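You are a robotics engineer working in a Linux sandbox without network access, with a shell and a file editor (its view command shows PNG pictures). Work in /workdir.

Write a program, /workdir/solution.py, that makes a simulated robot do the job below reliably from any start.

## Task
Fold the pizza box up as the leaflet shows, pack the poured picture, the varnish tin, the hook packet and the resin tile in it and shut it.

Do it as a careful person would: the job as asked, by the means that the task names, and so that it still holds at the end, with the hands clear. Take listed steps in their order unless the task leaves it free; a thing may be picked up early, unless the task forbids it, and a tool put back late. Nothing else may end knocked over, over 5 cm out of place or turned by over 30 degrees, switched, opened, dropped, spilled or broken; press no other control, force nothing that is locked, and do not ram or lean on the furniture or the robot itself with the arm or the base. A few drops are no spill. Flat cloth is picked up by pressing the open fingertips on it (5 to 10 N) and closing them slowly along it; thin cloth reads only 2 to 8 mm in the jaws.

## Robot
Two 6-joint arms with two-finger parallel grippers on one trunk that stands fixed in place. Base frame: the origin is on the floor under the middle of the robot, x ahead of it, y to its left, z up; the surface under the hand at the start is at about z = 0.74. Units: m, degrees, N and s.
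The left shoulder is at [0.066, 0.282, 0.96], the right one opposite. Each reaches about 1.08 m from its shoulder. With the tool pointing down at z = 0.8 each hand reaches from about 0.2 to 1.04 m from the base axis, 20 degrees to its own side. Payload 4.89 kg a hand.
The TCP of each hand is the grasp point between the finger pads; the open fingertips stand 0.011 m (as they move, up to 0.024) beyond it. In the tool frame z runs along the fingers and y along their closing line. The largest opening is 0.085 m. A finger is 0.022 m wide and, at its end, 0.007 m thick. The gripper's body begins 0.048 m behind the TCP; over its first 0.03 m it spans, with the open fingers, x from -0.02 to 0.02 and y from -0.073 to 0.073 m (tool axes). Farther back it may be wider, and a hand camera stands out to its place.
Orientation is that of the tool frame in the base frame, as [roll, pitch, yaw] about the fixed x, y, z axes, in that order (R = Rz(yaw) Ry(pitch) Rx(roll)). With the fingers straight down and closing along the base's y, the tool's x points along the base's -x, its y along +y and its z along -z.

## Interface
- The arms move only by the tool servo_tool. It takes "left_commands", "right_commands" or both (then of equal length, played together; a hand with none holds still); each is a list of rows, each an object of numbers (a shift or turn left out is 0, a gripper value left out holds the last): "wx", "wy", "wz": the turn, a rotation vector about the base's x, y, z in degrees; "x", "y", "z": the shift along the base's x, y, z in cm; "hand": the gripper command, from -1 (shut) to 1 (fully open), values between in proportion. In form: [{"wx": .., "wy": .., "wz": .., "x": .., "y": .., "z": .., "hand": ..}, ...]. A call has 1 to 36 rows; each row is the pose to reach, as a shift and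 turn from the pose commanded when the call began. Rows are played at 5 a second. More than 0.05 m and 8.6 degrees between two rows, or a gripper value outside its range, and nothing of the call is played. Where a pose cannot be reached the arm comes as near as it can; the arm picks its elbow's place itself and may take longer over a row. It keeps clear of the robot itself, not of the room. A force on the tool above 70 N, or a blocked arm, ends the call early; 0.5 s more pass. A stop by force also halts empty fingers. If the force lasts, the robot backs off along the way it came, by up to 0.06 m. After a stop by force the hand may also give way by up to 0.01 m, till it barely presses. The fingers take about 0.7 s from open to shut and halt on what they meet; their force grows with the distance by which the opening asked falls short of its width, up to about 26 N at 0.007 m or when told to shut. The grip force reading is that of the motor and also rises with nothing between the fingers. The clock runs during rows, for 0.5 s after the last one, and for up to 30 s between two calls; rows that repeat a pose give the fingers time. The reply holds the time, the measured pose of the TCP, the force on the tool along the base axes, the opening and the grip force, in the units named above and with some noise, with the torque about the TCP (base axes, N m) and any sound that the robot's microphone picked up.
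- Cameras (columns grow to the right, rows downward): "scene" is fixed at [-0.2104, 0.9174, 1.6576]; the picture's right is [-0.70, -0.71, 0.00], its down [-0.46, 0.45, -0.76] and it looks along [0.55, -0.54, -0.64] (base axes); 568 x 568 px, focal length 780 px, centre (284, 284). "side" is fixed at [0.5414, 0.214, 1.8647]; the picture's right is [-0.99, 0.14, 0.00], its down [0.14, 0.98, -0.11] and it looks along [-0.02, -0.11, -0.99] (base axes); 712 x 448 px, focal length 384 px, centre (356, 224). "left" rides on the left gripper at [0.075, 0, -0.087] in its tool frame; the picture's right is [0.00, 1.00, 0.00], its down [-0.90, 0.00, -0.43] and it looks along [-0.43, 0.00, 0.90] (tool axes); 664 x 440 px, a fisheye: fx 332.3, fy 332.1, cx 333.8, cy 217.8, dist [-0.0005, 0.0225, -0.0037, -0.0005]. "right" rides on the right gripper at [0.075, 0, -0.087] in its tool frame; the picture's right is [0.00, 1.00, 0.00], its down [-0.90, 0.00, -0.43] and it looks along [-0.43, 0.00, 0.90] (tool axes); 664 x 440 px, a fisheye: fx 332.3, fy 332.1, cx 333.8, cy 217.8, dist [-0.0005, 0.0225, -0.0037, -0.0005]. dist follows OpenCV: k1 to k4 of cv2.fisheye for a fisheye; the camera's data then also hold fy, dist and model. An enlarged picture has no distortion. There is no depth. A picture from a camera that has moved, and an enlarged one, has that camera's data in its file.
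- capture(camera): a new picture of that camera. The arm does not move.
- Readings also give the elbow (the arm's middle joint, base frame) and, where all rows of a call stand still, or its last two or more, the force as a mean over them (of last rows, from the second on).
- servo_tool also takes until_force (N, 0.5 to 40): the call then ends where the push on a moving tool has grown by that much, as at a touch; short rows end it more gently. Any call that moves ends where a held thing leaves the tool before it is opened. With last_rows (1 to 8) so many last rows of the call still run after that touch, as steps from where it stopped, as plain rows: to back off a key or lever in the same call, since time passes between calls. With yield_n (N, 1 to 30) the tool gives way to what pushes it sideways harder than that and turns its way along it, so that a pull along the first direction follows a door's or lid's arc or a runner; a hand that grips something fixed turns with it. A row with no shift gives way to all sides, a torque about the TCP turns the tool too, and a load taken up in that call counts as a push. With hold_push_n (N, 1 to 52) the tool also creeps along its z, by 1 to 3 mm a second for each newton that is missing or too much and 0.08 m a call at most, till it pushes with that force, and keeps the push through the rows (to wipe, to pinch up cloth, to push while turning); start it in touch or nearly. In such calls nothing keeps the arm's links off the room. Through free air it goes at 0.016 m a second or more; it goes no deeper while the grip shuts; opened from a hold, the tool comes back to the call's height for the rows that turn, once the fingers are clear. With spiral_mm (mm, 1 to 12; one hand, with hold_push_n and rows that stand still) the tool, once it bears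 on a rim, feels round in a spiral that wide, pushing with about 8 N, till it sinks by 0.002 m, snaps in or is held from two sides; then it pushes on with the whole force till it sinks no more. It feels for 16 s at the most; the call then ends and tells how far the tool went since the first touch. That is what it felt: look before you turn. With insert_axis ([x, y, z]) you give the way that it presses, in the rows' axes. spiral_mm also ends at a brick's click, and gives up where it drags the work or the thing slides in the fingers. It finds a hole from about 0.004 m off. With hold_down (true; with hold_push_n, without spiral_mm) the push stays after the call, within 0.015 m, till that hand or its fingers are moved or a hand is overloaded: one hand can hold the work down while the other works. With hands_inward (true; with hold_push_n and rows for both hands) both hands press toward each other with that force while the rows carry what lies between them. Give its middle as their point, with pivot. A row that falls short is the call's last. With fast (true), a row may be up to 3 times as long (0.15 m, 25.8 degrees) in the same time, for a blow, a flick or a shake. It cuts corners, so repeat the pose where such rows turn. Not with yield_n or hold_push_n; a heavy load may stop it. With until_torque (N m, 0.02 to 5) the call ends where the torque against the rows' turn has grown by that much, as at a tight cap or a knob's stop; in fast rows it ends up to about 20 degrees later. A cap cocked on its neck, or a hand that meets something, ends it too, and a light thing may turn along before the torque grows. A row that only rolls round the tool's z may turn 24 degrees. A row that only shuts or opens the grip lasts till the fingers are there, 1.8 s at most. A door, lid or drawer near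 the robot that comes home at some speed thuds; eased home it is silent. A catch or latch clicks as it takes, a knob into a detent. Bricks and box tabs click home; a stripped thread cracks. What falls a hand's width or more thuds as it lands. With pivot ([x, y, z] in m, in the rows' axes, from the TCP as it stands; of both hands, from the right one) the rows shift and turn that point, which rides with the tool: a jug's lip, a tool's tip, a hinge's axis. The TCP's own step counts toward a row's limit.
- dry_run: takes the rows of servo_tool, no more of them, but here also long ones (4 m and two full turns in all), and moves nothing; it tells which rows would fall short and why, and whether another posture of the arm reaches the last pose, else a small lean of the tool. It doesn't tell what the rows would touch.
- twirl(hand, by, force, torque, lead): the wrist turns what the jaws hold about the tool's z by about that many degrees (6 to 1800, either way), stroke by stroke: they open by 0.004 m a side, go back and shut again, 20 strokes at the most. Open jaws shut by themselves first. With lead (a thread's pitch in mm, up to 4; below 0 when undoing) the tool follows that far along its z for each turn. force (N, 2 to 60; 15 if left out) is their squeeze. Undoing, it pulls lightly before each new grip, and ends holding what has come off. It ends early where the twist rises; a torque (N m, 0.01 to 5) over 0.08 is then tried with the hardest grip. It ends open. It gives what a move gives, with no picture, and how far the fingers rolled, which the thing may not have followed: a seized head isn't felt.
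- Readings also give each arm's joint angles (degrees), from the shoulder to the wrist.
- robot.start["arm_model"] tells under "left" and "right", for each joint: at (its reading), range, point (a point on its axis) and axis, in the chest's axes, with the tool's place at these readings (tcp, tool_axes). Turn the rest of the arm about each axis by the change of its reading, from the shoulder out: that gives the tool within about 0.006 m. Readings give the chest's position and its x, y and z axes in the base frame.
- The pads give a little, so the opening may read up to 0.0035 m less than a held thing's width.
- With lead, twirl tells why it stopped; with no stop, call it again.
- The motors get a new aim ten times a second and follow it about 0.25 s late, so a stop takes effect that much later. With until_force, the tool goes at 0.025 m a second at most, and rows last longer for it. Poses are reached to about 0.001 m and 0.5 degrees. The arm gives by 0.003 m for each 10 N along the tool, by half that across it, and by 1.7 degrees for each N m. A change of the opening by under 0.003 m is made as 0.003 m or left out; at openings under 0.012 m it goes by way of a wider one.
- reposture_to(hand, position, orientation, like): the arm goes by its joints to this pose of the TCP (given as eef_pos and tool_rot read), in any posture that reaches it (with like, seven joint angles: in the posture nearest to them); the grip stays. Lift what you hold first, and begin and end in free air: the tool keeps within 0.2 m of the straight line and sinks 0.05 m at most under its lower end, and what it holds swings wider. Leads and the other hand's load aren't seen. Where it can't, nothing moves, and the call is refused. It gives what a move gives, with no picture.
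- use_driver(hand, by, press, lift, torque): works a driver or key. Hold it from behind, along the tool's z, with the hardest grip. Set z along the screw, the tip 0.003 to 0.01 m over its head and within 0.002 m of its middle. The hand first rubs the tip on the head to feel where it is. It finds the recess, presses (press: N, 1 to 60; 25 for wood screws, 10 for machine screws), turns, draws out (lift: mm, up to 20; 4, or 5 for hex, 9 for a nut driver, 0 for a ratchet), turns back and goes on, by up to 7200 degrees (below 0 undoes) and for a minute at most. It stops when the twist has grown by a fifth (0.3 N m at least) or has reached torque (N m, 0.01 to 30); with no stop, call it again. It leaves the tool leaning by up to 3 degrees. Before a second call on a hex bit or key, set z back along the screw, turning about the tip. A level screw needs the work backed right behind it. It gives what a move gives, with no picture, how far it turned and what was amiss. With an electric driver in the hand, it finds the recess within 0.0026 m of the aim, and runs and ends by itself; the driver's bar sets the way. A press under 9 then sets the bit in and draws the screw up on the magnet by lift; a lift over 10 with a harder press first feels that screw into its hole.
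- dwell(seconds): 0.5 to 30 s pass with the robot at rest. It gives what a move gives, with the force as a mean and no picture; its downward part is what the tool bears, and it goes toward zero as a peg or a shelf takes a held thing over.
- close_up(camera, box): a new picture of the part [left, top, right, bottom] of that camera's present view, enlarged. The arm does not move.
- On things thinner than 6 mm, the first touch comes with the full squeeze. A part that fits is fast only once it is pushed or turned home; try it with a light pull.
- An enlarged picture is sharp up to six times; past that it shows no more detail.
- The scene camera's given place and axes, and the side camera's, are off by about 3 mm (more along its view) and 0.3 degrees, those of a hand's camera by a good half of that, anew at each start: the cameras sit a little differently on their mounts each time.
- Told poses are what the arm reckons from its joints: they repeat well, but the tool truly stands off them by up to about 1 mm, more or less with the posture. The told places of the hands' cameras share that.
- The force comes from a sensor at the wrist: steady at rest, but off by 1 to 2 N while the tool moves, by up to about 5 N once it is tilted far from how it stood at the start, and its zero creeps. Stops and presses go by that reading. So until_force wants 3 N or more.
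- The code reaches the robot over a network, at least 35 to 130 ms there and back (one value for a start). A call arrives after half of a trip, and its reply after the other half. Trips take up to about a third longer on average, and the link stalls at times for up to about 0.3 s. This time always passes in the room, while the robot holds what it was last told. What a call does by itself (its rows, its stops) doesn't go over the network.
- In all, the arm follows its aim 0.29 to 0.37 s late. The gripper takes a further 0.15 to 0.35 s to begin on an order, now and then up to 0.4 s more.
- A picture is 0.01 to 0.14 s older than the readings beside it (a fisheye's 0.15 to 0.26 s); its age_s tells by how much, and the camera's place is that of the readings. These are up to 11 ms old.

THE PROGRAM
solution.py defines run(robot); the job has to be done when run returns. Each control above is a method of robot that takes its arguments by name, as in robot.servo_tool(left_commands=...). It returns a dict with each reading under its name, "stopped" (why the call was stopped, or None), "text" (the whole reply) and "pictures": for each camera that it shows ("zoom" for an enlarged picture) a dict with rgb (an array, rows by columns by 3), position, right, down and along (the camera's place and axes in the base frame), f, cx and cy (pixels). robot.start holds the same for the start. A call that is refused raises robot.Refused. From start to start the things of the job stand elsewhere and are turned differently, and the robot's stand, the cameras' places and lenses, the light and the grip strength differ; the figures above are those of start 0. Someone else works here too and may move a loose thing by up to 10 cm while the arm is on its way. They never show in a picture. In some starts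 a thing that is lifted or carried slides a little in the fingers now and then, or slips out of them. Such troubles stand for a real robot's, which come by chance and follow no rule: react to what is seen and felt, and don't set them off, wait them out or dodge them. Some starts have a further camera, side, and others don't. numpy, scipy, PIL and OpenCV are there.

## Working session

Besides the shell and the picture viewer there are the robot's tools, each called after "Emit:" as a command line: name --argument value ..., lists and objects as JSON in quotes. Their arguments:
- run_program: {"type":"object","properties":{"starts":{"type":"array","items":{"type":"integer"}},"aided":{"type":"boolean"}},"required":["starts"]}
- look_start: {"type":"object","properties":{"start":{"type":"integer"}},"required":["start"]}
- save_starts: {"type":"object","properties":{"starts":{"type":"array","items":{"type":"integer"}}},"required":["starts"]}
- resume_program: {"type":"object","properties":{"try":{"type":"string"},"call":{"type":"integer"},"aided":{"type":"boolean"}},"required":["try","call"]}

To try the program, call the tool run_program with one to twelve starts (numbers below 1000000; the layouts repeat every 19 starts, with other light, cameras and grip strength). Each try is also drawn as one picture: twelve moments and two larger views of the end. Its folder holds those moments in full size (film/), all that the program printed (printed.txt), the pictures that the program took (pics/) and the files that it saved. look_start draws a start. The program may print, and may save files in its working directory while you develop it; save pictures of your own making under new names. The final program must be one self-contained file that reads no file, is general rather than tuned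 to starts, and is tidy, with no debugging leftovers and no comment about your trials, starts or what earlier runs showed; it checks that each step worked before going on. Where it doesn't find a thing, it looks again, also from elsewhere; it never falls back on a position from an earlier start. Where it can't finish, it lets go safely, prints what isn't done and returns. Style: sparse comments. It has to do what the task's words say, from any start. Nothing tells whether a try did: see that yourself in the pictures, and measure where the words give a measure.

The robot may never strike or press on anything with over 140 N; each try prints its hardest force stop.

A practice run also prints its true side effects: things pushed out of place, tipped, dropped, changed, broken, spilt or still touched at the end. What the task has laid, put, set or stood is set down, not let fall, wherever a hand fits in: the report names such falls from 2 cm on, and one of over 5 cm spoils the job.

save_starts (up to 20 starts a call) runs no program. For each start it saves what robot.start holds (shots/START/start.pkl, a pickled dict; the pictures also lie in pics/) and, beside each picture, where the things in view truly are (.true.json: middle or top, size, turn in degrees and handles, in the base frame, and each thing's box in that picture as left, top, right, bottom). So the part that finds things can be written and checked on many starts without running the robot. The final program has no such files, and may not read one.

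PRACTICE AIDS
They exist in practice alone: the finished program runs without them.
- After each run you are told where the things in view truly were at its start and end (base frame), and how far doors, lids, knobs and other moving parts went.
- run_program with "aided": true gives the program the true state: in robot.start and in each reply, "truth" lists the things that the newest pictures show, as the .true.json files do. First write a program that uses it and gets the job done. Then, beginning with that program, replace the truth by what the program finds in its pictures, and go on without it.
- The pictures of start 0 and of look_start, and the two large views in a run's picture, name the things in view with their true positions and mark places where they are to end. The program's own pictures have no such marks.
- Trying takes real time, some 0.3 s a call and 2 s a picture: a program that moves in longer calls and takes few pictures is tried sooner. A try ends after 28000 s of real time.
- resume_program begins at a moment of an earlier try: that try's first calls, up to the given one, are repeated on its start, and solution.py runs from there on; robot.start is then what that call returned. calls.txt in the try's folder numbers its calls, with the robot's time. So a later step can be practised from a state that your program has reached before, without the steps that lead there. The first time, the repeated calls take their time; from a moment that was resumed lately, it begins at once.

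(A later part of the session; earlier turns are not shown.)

```bash
cd /workdir && ls && cat mk.sh && wc -l src/*.py
```

```text
L
__pycache__
ds.py
geo.py
layouts.pkl
mk.sh
mont.py
mounts.pkl
old
pics
runs
shots
solution.py
src
start0
t_cal.py
t_close.py
t_col.py
t_conf.py
t_find.py
t_geo.py
t_items.py
t_lay.py
t_lib.py
t_misc.py
t_ov.py
t_reach.py
t_rect.py
t_show.py
t_track.py
tab.py
top.py
top2.py
util.py
v
#!/bin/bash
cd /workdir; cat src/core.py src/see.py src/bench.py src/job.py "$@" > solution.py; python3 -m py_compile solution.py
  138 src/aid.py
  222 src/bench.py
  213 src/core.py
  525 src/job.py
  157 src/log.py
  450 src/see.py
    3 src/x.py
 1708 total
```

```bash
cd /workdir && cat src/job.py
```

```text
SPAN = {name: size[name != 'hooks'] for name, size in SIZES.items()}


class Handling(Bench):
    """Picking things up and setting them down."""

    def in_tray(self, p):
        return np.abs(self.box.local(p)[:2]).max() < 0.095

    def opening(self, name):
        return min(SPAN[name] + (0.012 if self.in_tray(self.items[name][0]) else 0.024), OPEN)

    def grasp_heading(self, h, name):
        """Where the camera points: clear of the neighbours and the leaflet, and easy on the wrist."""
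        p, yaw = self.items[name]
        turns = {'picture': (0, 180), 'hooks': (90, 270), 'tile': range(0, 360, 90), 'tin': range(0, 360, 15)}[name]
        card = self.card()
        rims = [around(a[:, :2])[:, 0] + UP * (a[0, 2] + 0.015) for a in self.others(name)]
        obstacles = np.concatenate(rims + [card[card[:, 2] > self.table + 0.01]])

        def cost(a):
            middles, radii = hull(*tips(p + UP * 0.003, level(a), self.opening(name)), False)
            gap = (np.linalg.norm(obstacles[:, None] - middles, axis=-1) - radii).min()
            twist = abs(wrap(a - inward(h, p)))
            c = twist + 1000 * (twist > 160) + 4e4 * max(0.005 - gap, 0)
            if p[0] > self.edge + 0.3:
                c += 150 * (abs(cosd(a)) + (sind(a) * p[1] < 0) * abs(sind(a)))
            return c
        return level(min((yaw + t for t in turns), key=cost))

    def hover(self, h, name, z):
        p = self.items[name][0]
        z = max(z, self.height(p, p) + 0.015 - p[2])
        self.go({h: tips(p + UP * z, self.grasp_heading(h, name), OPEN)}, z=0.1, rest=2, slack=0.03)
        return self.see_item(h, name)

    def gripping(self, h, name):
        return abs(self.width(h) - SPAN[name]) < 0.0055

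    def pick(self, h, name):
        """Close in on a thing till it is seen lying still under the hand, then grasp it."""
        low = False
        for _ in range(7):
            p = self.items[name][0]
            seen = self.hover(h, name, 0.04 if low else 0.11)
            if not seen and not low:
                self.find(name)
                return False
            if seen and low and np.linalg.norm(self.items[name][0] - p) < 0.008:
                break
            low = seen
        else:
            return False
        p, cam, g = self.items[name][0], self.grasp_heading(h, name), self.opening(name)
        grasp = tips(p + UP * 0.003, cam, SPAN[name])[0]
        over = grasp + UP * 0.025 if not self.in_tray(p) else np.r_[grasp[:2], self.p[h][2]]
        self.move({h: (over, tool(-UP, cam), g)}, rest=2)
        if not self.move({h: (grasp,)}, step=0.005, until_force=8):
            self.grip(h, SPAN[name] - 0.008)
            self.move({h: ()}, rest=1)
            if self.gripping(h, name):
                return True
            self.grip(h, g)
        self.rise(h)
        return False

    def carry(self, h, name, route):
        """Keep low, except over the box."""
        for p, cam in route:
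            z = max(self.table + 0.062, self.height(p, p) + 0.05)
            self.move({h: self.way(h, (np.r_[p[:2], z], tool(-UP, cam)), 0.062)}, step=0.03, carrying=True, slack=0.02)
        self.move({h: ()}, rest=2, carrying=True, slack=0.02)

    def set_down(self, h, name, spot, cam):
        if not self.gripping(h, name):
            raise Snag('dropped')
        p, R, _ = tips(spot - UP * 0.002, cam, SPAN[name])
        self.move({h: (np.r_[p[:2], self.p[h][2]], R)}, rest=1, carrying=True)
        self.move({h: (p,)}, step=0.003, until_force=4, carrying=True)
        if self.pos(h)[2] > p[2] + 0.018:
            raise Snag('something is in the way')
        self.grip(h, SPAN[name] + 0.007)
        self.items[name] = (spot, heading(cam) + 90 * (name == 'hooks'))
        self.rise(h, 0.07, step=0.015)

    def transfer(self, name, deliver):
        """Pick a thing up, deliver it and see where it is. True if it was set down as meant."""
        h = 'left' if self.items[name][0][1] > 0 else 'right'
        self.park(other(h))
        if not self.pick(h, name):
            return False
        origin, delivered = (self.items[name][0], self.R[h][:, 0]), True
        try:
            deliver(h, name)
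        except Snag:
            delivered = False
            if self.gripping(h, name) and self.g[h] < SPAN[name]:
                self.carry(h, name, [origin])
                self.set_down(h, name, *origin)
            else:
                self.items[name] = (np.r_[self.pos(h)[:2], self.table], self.items[name][1])
        p = self.items[name][0]
        self.go({h: tips(np.r_[p[:2], max(self.table + 0.11, self.height(p, p) + 0.03)], self.R[h][:, 0], OPEN)}, rest=2, slack=1)
        if not self.see_item(h, name):
            self.find(name)
        return delivered


WALL = 0.0511
INSET = 0.085
# For a table edge this far ahead, the least and the most y of the base at which both arms reach all creases
REACH = ((0.38, 0.43, 0.48, 0.53, 0.58), (0.11, 0.065, -0.015, -0.015, 0.015), (0.12, 0.135, 0.135, 0.095, 0.035))
HULL = mirrored([(0.0853, -0.2), (0.139, -0.153), (0.139, 0.148), (0.126, 0.3055), (0.0695, 0.367)])
SPOTS = {'picture': (0.0, 0.051), 'tin': (-0.052, -0.024), 'hooks': (0.001, -0.019), 'tile': (0.053, -0.024)}
STANDING = dict.fromkeys(['front', 'top', 'inner', ('side', -1), ('side', 1), ('ear', -1, -1), ('ear', 1, -1)], 90)


class Job(Handling):

    def angle(self, name):
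        return self.angles.get(name, 0)

    # Laying the blank square at the table's edge, so that its near flaps overhang

    def work_frame(self):
        side = side_of(self.F)
        low, high = (np.interp(self.edge, REACH[0], y) for y in REACH[1:])
        return Frame([self.edge + INSET, np.clip(self.box.o[1] * side, low, high) * side, self.table], -90 * side)

    def notches(self):
        return {self.F: (0.0983, -0.166), self.L: (0.0895, 0.34)}

    def offsets(self):
        return {h: self.at(0, v)[0] - self.edge - INSET for h, (_, v) in self.notches().items()}

    def laid_out(self, within=0.009):
        return max(map(abs, self.offsets().values())) < within and abs(self.work_frame().o[1] - self.box.o[1]) < within + 0.003

    def work_area(self):
        goal = self.work_frame()
        swept = [self.box.toward(goal, t).at(u * 1.15, v + np.sign(v) * 0.02) for t in np.linspace(0, 1, 5) for u, v in HULL]
        return [np.array(swept), np.array([goal.at(u, v) for u in (-0.14, 0.195) for v in (-0.24, 0.41)])]

    def in_the_way(self):
        return [name for name, q in self.items.items() if any(overlap(footprint(name, *q), a) for a in self.work_area())]

    def put_aside(self, h, name):
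        p, yaw = self.items[name][0], 90 * (name == 'hooks')
        spots = [np.array([self.edge + x, y * side_of(h), self.table]) for x in np.arange(0.1, 0.33, 0.02) for y in np.arange(0.3, 0.56, 0.02)]
        for gap in (0.025, 0.005):
            taken = self.work_area() + self.others(name, gap)
            free = [q for q in spots if not any(overlap(footprint(name, q, yaw, 0.02), a) for a in taken)]
            if free:
                spot = min(free, key=lambda q: np.linalg.norm(q - p))
                self.carry(h, name, [(spot, BACK)])
                return self.set_down(h, name, spot, BACK)
        raise Snag('no free place')

    def nudge(self, h, by):
        """Push one end of the blank away from the edge."""
        u, v = (-0.1365, 0.25) if h == self.L else (-0.15, -0.07)
        P = lambda gap, z: tips(self.at(u - gap, v, z), -self.u, 0.0)
        self.go({h: P(0.012, 0.02)})
        self.move({h: [P(0.012, -0.006), P(by, -0.006), P(by + 0.005, -0.006)]}, step=0.01)

    def draw(self):
        """Pull the blank along by a fingertip in a notch at each end of its far side."""
        goal, notches = self.work_frame(), self.notches()
        P = lambda h, box, gap, z: tips(box.at(notches[h][0] + gap, notches[h][1], z), -box.u, 0.0)
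        self.go({h: P(h, self.box, 0.006, 0.012) for h in HANDS})
        self.move({h: P(h, self.box, 0.006, -0.002) for h in HANDS}, step=0.003, rest=2)
        self.move({h: [P(h, self.box.toward(goal, t), 0, -0.002) for t in np.linspace(0, 1, 6)] for h in HANDS}, step=0.012, rest=2)
        self.move({h: P(h, goal, 0.004, 0.01) for h in HANDS})
        self.box = goal

    def make_room(self):
        for _ in range(3):
            for name in self.in_the_way():
                self.until(lambda: name not in self.in_the_way(), lambda _: self.transfer(name, self.put_aside), f'the {NAMES[name]} stays in the way')

    def lay_out(self):
        def shift(_):
            if self.in_the_way():
                self.make_room()
                self.locate(self.over_blank())
            off = self.offsets()
            short = [h for h in HANDS if off[h] + 0.25 * off[other(h)] < -0.005 and off[h] < 0]
            try:
                if short:
                    h = min(short, key=off.get)
                    self.nudge(h, 0.75 * off[h])
                else:
                    self.draw()
            except Snag:
                self.back_off(*HANDS)
            self.locate(self.over_blank())
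        self.until(self.laid_out, shift, "the blank does not come to the table's edge")
        self.make_room()

    # Folding: one hand presses the box down while the other works on it

    def hold(self, h, u, v, force):
        cam, push = self.own(h), dict(hold_push_n=force, hold_down=True)
        self.go({h: tips(self.at(u, v, 0.009), cam, 0.04)})
        self.move({h: tips(self.at(u, v), cam, 0.04)}, step=0.003)
        self.move({h: ()}, rest=4, **push)
        self.move({h: (self.p[h] + self.force(h) * [1, 1, 0] / 4000,)}, rest=2, **push)

    def secure(self, h, view, u, v, force):
        holder = other(h)

        def held():
            return np.linalg.norm((self.pos(holder) - self.at(u, v))[:2]) < 0.015 and self.force(holder)[2] > 0.6 * force

        def take_hold(_):
            for k in HANDS:
                self.release(k)
            self.go(self.above(h, *view), slack=1)
            self.hold(holder, u, v, force)
            self.locate(self.shots(*HANDS))
            if not self.angles and not self.laid_out(0.016):
                self.release(holder)
                self.lay_out()
        self.until(held, take_hold, 'the box cannot be held down')

    def fold(self, name, least, h, view, hold, act, moved):
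        """Work on a panel till it is seen to stay at the least angle."""
        def attempt(n):
            self.secure(h, view, *hold)
            try:
                act(n)
            except Snag:
                self.back_off(h)
            self.locate(self.look(self.above(h, *view)), moved)
        self.until(lambda: self.angle(name) >= least, attempt, 'a fold does not stay')

    def pry(self, h, hinge, out, r, cam, load, top=40):
        """Push the card's edge towards its crease and carry it up by friction."""
        P = lambda s, z: pad(hinge + out * s + UP * z, out, 5, cam, 0.04)
        self.go({h: P(r + 0.007, 0.008)}, z=0.09)
        arc = [P((r - load) * cosd(t), (r - load) * sind(t)) for t in np.arange(0, top + 0.1, min(4, 0.17 / r))]
        self.move({h: [P(r + 0.007, -0.0035), P(r - load, -0.0035), P(r - load, -0.0035)] + arc}, step=0.004, rest=1)
        self.move({h: [P(r * cosd(top) + 0.012, r * sind(top)), P(r + 0.014, 0.012)]}, step=0.02)

    def crease(self, h, name, along_crease, r, over, attempt):
        """Raise a flap and fold it past its place, since it springs back."""
        _, point, way, _ = PANELS[name]
        out = self.u * way[0] + self.v * way[1]
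        hinge = self.at(*point) + (self.v if way[0] else self.u) * along_crease
        cam = self.own(h) if way[0] else -self.u
        P = lambda s, z, lean, g=0.04: pad(hinge + out * s + UP * z, out, lean, cam, g)
        if (hinge + out * (r - 0.01))[0] < self.edge - 0.008:
            self.go({h: P(r + 0.006, 0.012, 20, 0.06)}, z=0.1, slack=0.008)
            grip = r - 0.004 - 0.001 * attempt
            start = [P(r + 0.006, -0.011, 20, 0.06)] + [P(grip * cosd(t) - 0.004, grip * sind(t) - 0.011, 20, 0.06) for t in range(0, 41, 5)]
        else:
            self.pry(h, hinge, out, r, cam, 0.009 + 0.002 * attempt)
            start = [P(r + 0.012, 0, 15), P(r - 0.006, 0, 15), P(0.6 * r, 0.005, 26)]
        self.move({h: start + [P(0.45 * r, 0.45 * r, 22)]}, step=0.005, rest=1)
        rho = r - 0.008
        Q = lambda t: P(rho * cosd(t) + CARD / 2 * sind(t), CARD / 2 + rho * sind(t) - CARD / 2 * cosd(t), np.interp(t, [70, 110], [20, 6]))
        press = [(Q(over)[0] - UP * d,) for d in (0.004, 0.008, 0.011) if over > 170]
        self.move({h: [Q(t) for t in np.linspace(70, over, 11)] + press}, rest=2)
        self.wait(7)
        self.move({h: [Q(t) for t in np.linspace(over - 15, over * 0.46, 6)]}, rest=1)

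    def fold_sides(self):
        for s in ENDS:
            side = ('side', s)
            self.fold(side, 86, self.F, (-0.08,), (0, 0.065, 50), lambda n: self.crease(self.F, side, -0.05, 0.0475, 174, n),
                      {side: (0, 95, 110), ('ear', s, -1): (-60, -45, 0), ('ear', s, 1): (-60, -45, 0)})

    def turn_ear(self, h, s, end):
        """Straddle an ear with the fingers and turn it about its crease."""
        hinge, now = self.at(s * 0.0915, end * 0.0932, 0.024), self.angle(('ear', s, end))

        def P(t, g=0.006):
            d = self.v * end * cosd(t) - self.u * s * sind(t)
            return tips(hinge + d * 0.041, d * s, g)
        start = max(now, -18)
        self.go({h: P(start - 4, 0.07 if now < 20 else 0.04)}, z=0.09)
        self.move({h: P(start)}, turn=2, rest=3)
        self.move({h: [P(t) for t in np.linspace(start, 148, 23)]}, rest=2)
        self.wait(6)
        self.move({h: [P(t) for t in np.linspace(140, 85, 9)] + [P(85, 0.03)]}, rest=3)
        self.rise(h, 0.09)

    def fold_ears(self):
        for h, end, view, spot in ((self.F, -1, -0.08, 0.25), (self.L, 1, 0.11, -0.16)):
            for s in (1, -1):
                self.fold(('ear', s, end), 76, h, (view,), (0, spot, 25), lambda _: self.turn_ear(h, s, end),
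                          {('side', s): (78, 89, 100), ('ear', s, end): (-50, 86, 100)})

    def raise_front(self, attempt):
        h, out, cam, hinge = self.F, -self.v, -self.u, self.at(0, -0.0965)
        P = lambda s, z, lean: pad(hinge - out * s + UP * z, out, lean, cam, 0.04)
        self.pry(h, hinge, out, 0.1005, cam, 0.0055 + 0.0015 * attempt, 42)
        self.move({h: [P(-0.111, 0, 12), P(-0.095, 0, 12), P(-0.089, 0.012, 30), P(-0.086, 0.022, 40)]}, step=0.005, rest=1)
        self.move({h: [P(-0.080, 0.032, 48), P(-0.047, 0.044, 48)]}, step=0.008, rest=1)
        self.move({h: [P(-0.064 * cosd(t) - 0.0015, 0.064 * sind(t), np.interp(t, [45, 90], [48, 18])) for t in np.linspace(50, 95, 7)]}, rest=1)
        self.move({h: [P(-0.045, 0.06, 40), P(-0.1, 0.075, 45)]}, rest=1)

    def roll_front(self):
        """Roll the inner wall over the ears with one finger while the other backs the front wall, then pinch them."""
        h, out, cam, hinge = self.F, -self.v, -self.u, self.at(0, -0.0965)

        def P(s, z, a, g):
            return pad(hinge - out * (s - g * cosd(a)) + UP * (z - g * sind(a)), out, a, cam, g)

        def push(s0, z0, rho, t, a, g=None):
            """The inner finger on a panel that leans inward by t from its crease at (s0, z0)."""
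            d, n = np.array([sind(t), cosd(t)]), np.array([cosd(t), -sind(t)])
            across, up = np.array([cosd(a), sind(a)]), np.array([-sind(a), cosd(a)])
            corners = [0 * up, PAD * across, 0.0135 * across + 0.006 * up]
            q = np.array([s0, z0]) + d * rho - n * (CARD / 2 + max(c @ n for c in corners))
            return P(q[0], q[1], a, (q[0] + np.interp(t, [140, 175], [0.004, CARD / 2])) / cosd(a) if g is None else g)
        self.go({h: P(-0.105, 0.055, 45, 0.042)}, z=0.13)
        self.move({h: [push(0, 0.0015, 0.08, t, 45, 0.042) for t in np.linspace(-45, 0, 8)]}, step=0.012, rest=1)
        for low, high in ((15, 45), (55, 85)):
            self.move({h: [push(0.003, 0.0496, 0.032, t, np.interp(t, [15, 85], [45, 25]), 0.042) for t in np.linspace(low, high, 4)]}, rest=1)
        for low, high in ((90, 105), (110, 120), (125, 150)):
            self.move({h: [push(0.0067, 0.0496, np.interp(t, [90, 120, 165], [0.03, 0.032, 0.04]), t, np.interp(t, [90, 160], [25, 0]))
                           for t in np.linspace(low, high, 5)]}, rest=3)
        T = lambda s, z, g: tips(hinge + self.v * (s - g / 2) + UP * z, cam, g)
        self.move({h: [T(0.033, 0.014, 0.036), T(0.033, 0.002, 0.036)]}, step=0.003, rest=2)
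        for g in (0.026, 0.02, 0.015, 0.01):
            self.move({h: T(g - 0.0015, 0.003, g)}, step=0.002, rest=4)
        self.grip(h, 0.0)
        self.grip(h, 0.03)

    def seat_front(self, u):
        h, P = self.F, lambda z: tips(self.at(u, -0.0895, z), -self.u, 0.0)
        self.go({h: P(0.058)})
        self.move({h: P(0.051)}, step=0.003)
        self.move({h: ()}, rest=8, hold_push_n=20)
        self.release(h)

    def fold_front(self):
        h, view, hold, clicks = self.F, (-0.1, 0.14, -self.u), (0, 0.055, 35), self.clicks
        loose = {'front': (0, 44, 92), 'top': (-4, 2, 90), 'inner': (-4, 10, 44)}
        self.fold('front', 25, h, view, hold, self.raise_front, loose)

        def check():
            shots = self.look(self.above(h, *view))
            if not self.confirm(shots, STANDING, {}, 'top'):
                self.locate(shots, loose)

        def roll(_):
            self.secure(h, view, *hold)
            try:
                self.roll_front()
            except Snag:
                self.back_off(h)
            check()
            for u in (0, 0.04, -0.04):
                if self.angle('inner') == 90 and (u == 0 or self.clicks < clicks + 2):
                    self.seat_front(u)
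                    check()
        self.until(lambda: self.angle('inner') == 90, roll, 'the front wall does not lock')

    def crease_lid(self):
        for s in ENDS:
            wing = ('wing', s)
            self.fold(wing, 88, self.L, (0.3,), (0, 0.17, 50), lambda n: self.crease(self.L, wing, 0.285, 0.039, 169, n), {wing: (0, 95, 120)})
        self.fold('flap', 45, self.L, (0.33,), (0.04, 0.175, 50), lambda n: self.crease(self.L, 'flap', -0.05, 0.039, 104, n), {'flap': (0, 56, 100)})
        self.release(self.F)

    # Raising and shutting the lid

    def front(self, v, z, lean):
        """The shut fingers, leaning outward, with their inner corner at (v, z)."""
        p, R, g = tips(self.at(0, v, z), -self.v, 0.0, self.v * sind(lean) - UP * cosd(lean))
        return p + R[:, 0] * 0.011, R, g

    def brace(self):
        """Steady the box by the top of its front wall."""
        self.go({self.F: self.front(-0.125, 0.08, 50)})
        self.move({self.F: self.front(-0.078, 0.08, 50)}, step=0.02)
        self.move({self.F: self.front(-0.080, 0.062, 50)}, step=0.003, rest=2)

    def view_tray(self, moved=None):
        self.park(self.L)
        self.locate(self.look(self.above(self.F, -0.03, 0.15)), moved)

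    def lift_lid(self):
        """Take the lid by its flap and swing it upright, which creases the back wall."""
        h = self.L

        def P(t, g=0.0):
            lean = min(t - 30, 45)
            flap = self.v * cosd(t + 60) + UP * sind(t + 60)
            point = self.at(0, 0.0965 + 0.2312 * cosd(t), 0.0015 + 0.2312 * sind(t)) + flap * 0.02
            return tips(point, -self.u, g, self.v * sind(lean) - UP * cosd(lean))
        self.brace()
        start = self.angle('back') + 0.8 * self.angle('lid')
        p, R, g = P(start, 0.04)
        self.go({h: (p - R[:, 2] * 0.04, R, g)}, z=0.09)
        self.move({h: (p,)}, step=0.02, rest=1)
        self.grip(h, 0.0)
        if self.width(h) > 0.001:
            self.move({h: [P(t) for t in np.linspace(start, 88, 14)]}, rest=2)
            self.wait(6)
            self.move({h: [P(t) for t in np.linspace(80, 38, 6)]}, rest=2)
        self.grip(h, 0.04)
        self.move({h: (self.p[h] - self.R[h][:, 2] * 0.07,)})

    def raise_lid(self):
        def attempt(_):
            self.locate(self.look(self.above(self.F, -0.05)))
            try:
                self.lift_lid()
            except Snag:
                self.back_off(*HANDS)
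            self.rise(self.L, 0.25, slack=1)
            self.view_tray({'back': (0, 31, 60), 'lid': (-4, 3, 30)})
        self.until(lambda: self.angle('back') >= 18, attempt, 'the lid does not come up')

    def behind(self, phi, r, lean, g):
        """The forward finger on the outside of the lid; phi counts from lying flat, r from the lid's crease."""
        wall = min(phi, 90)
        d, n = np.array([-cosd(phi), sind(phi)]), np.array([-sind(phi), -cosd(phi)])
        e, z = np.array([cosd(lean), sind(lean)]), np.array([sind(lean), -cosd(lean)])
        c = min([g / 2 * e, (g / 2 + PAD) * e, (g / 2 + 0.0135) * e - 0.006 * z], key=lambda c: c @ n)
        s, up = np.array([-0.0481 * cosd(wall), 0.0015 + 0.0481 * sind(wall)]) + d * r + n * CARD / 2 - c
        return tips(self.at(0, 0.0965 - s, up), -self.u, g, -self.v * z[0] + UP * z[1])

    def astride(self, phi):
        """The open hand with one finger on the lid and one behind the back wall."""
        r = 0.08
        for _ in range(4):
            lean = np.degrees(np.arcsin((WALL + r * sind(phi) - 0.036) / OPEN))
            r = (OPEN * cosd(lean) - 0.002) / -cosd(phi)
        return self.behind(phi, r, lean, OPEN)

    def lower_lid(self):
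        """One hand brings the lid over and down while the other tucks its flap in and presses it home."""
        F, L, B = self.F, self.L, self.behind
        self.brace()
        self.go({L: tips(self.at(0, 0.37, 0.03), -self.u, 0.0, -self.v * sind(60) - UP * cosd(60))}, z=0.2)
        self.move({L: [B(phi, 0.165, np.interp(phi, [60, 130], [60, 45]), 0.0) for phi in np.linspace(15, 135, 13)]}, rest=1)
        self.move({L: [B(140, 0.12, 40, 0.04), B(145, 0.085, 38, OPEN), B(150, 0.08, 34, OPEN)]}, step=0.015, rest=1)
        self.move({F: [(self.p[F] + UP * 0.008,), self.front(-0.125, 0.078, 50), self.front(-0.125, 0.075, 25)]}, step=0.02)
        self.move({L: [self.astride(160), self.astride(165)]}, step=0.01, rest=2)
        self.move({F: self.front(-0.081, 0.074, 25)}, step=0.005, rest=2)
        for phi, z in ((168, 0.066), (171.5, 0.06), (176, 0.059)):
            self.move({F: self.front(-0.082, z, 25), L: self.astride(phi)}, step=0.003, rest=2)
        self.move({F: [self.front(-0.1, 0.065, 25), self.front(-0.1, 0.1, 25), self.front(-0.06, 0.1, 10)]}, step=0.015, rest=1)
        self.move({F: self.front(-0.06, 0.054, 10)}, step=0.003, rest=2, until_force=15)
        self.move({L: (self.p[L] + UP * 0.1 + self.v * 0.03,)}, step=0.01)
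        self.wait(6)
        self.move({F: (self.p[F] + UP * 0.1,)}, step=0.01)

    def shut(self):
        def attempt(_):
            self.view_tray()
            try:
                self.lower_lid()
            except Snag:
                self.back_off(*HANDS)
            for h in HANDS:
                self.rise(h, 0.25, slack=1)
            self.park(self.L)
            self.wait(4)
            shots = self.look(self.above(self.F, -0.05, 0.23))
            if not self.confirm(shots, {'back': 88, 'lid': 92, 'flap': 87}, {'lid': (70, 96)}, 'lid'):
                self.locate(shots, {'lid': (0, 55, 80), 'back': (20, 88, 92)})
        self.until(lambda: self.angle('back') >= 80 and self.angle('back') + self.angle('lid') >= 176, attempt, 'the lid does not stay shut')
        self.park(self.F)

    # Packing

    def inside(self, name, p, yaw):
        u, v, _ = self.box.local(shaped(name, p, yaw)).T
        return np.abs(u).max() < 0.083 and v.min() > -0.081 and v.max() < 0.089

    def tray_spot(self, name):
        """The thing's own place in the box, or the nearest that leaves room for it and the fingers."""
        along_u = heading(self.u)
        yaw, taken = along_u + 90 * (name == 'hooks'), [shaped(n, *q) for n, q in self.items.items() if n != name]
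        for du, dv in sorted(np.mgrid[-0.11:0.11:45j, -0.11:0.11:45j].reshape(2, -1).T, key=np.linalg.norm):
            p = self.at(SPOTS[name][0] + du, SPOTS[name][1] + dv, CARD)
            needs = footprint(name, p, yaw, 0.003), rectangle(p, along_u, 0.024, SPAN[name] + 0.022)
            if self.inside(name, p, yaw) and self.box.local(needs[1])[:, 1].min() > -0.082 and not any(overlap(a, b) for a in needs for b in taken):
                return p
        raise Snag('no room in the box')

    def put_in(self, h, name):
        u, v, _ = self.box.local(self.items[name][0])
        route = []
        if v > 0.15:
            route = [(self.at(0.185, v), self.v), (self.at(0.185, 0.03), self.v)]
        elif np.hypot(u, v) > 0.26:
            route = [(self.at(*np.array([min(u, 0.185), v]) * 0.23 / np.hypot(min(u, 0.185), v)), self.R[h][:, 0])]
        self.carry(h, name, route + [(self.tray_spot(name), -self.u)])
        self.track(self.shots(*HANDS))
        self.set_down(h, name, self.tray_spot(name), -self.u)

    def pack(self):
        for name in SIZES:
            settled = False

            def attempt(n):
                nonlocal settled
                settled = self.transfer(name, self.put_in) or n > 1
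            self.until(lambda: settled and self.inside(name, *self.items[name]), attempt, f'the {NAMES[name]} is not in the box')


def run(robot):
    job = Job(robot)
    steps = [('find the box and the things', job.survey), ('measure the blank', job.calibrate), ('lay the blank out', job.lay_out),
             ('fold the sides', job.fold_sides), ('fold the ears', job.fold_ears), ('lock the front wall', job.fold_front),
             ('fold the wings and the flap', job.crease_lid), ('raise the lid', job.raise_lid), ('pack the things', job.pack), ('shut the box', job.shut)]
    for i, (_, step) in enumerate(steps):
        try:
            step()
        except (Failed, Snag, robot.Refused) as error:
            print(f'Stopped: {error}. Not done: ' + ', '.join(what for what, _ in steps[i:]) + '.')
            try:
                job.back_off(*HANDS)
            except (Snag, robot.Refused):
                print('A hand could not be lifted clear.')
            return
    print('The box is folded, packed and shut.')
```

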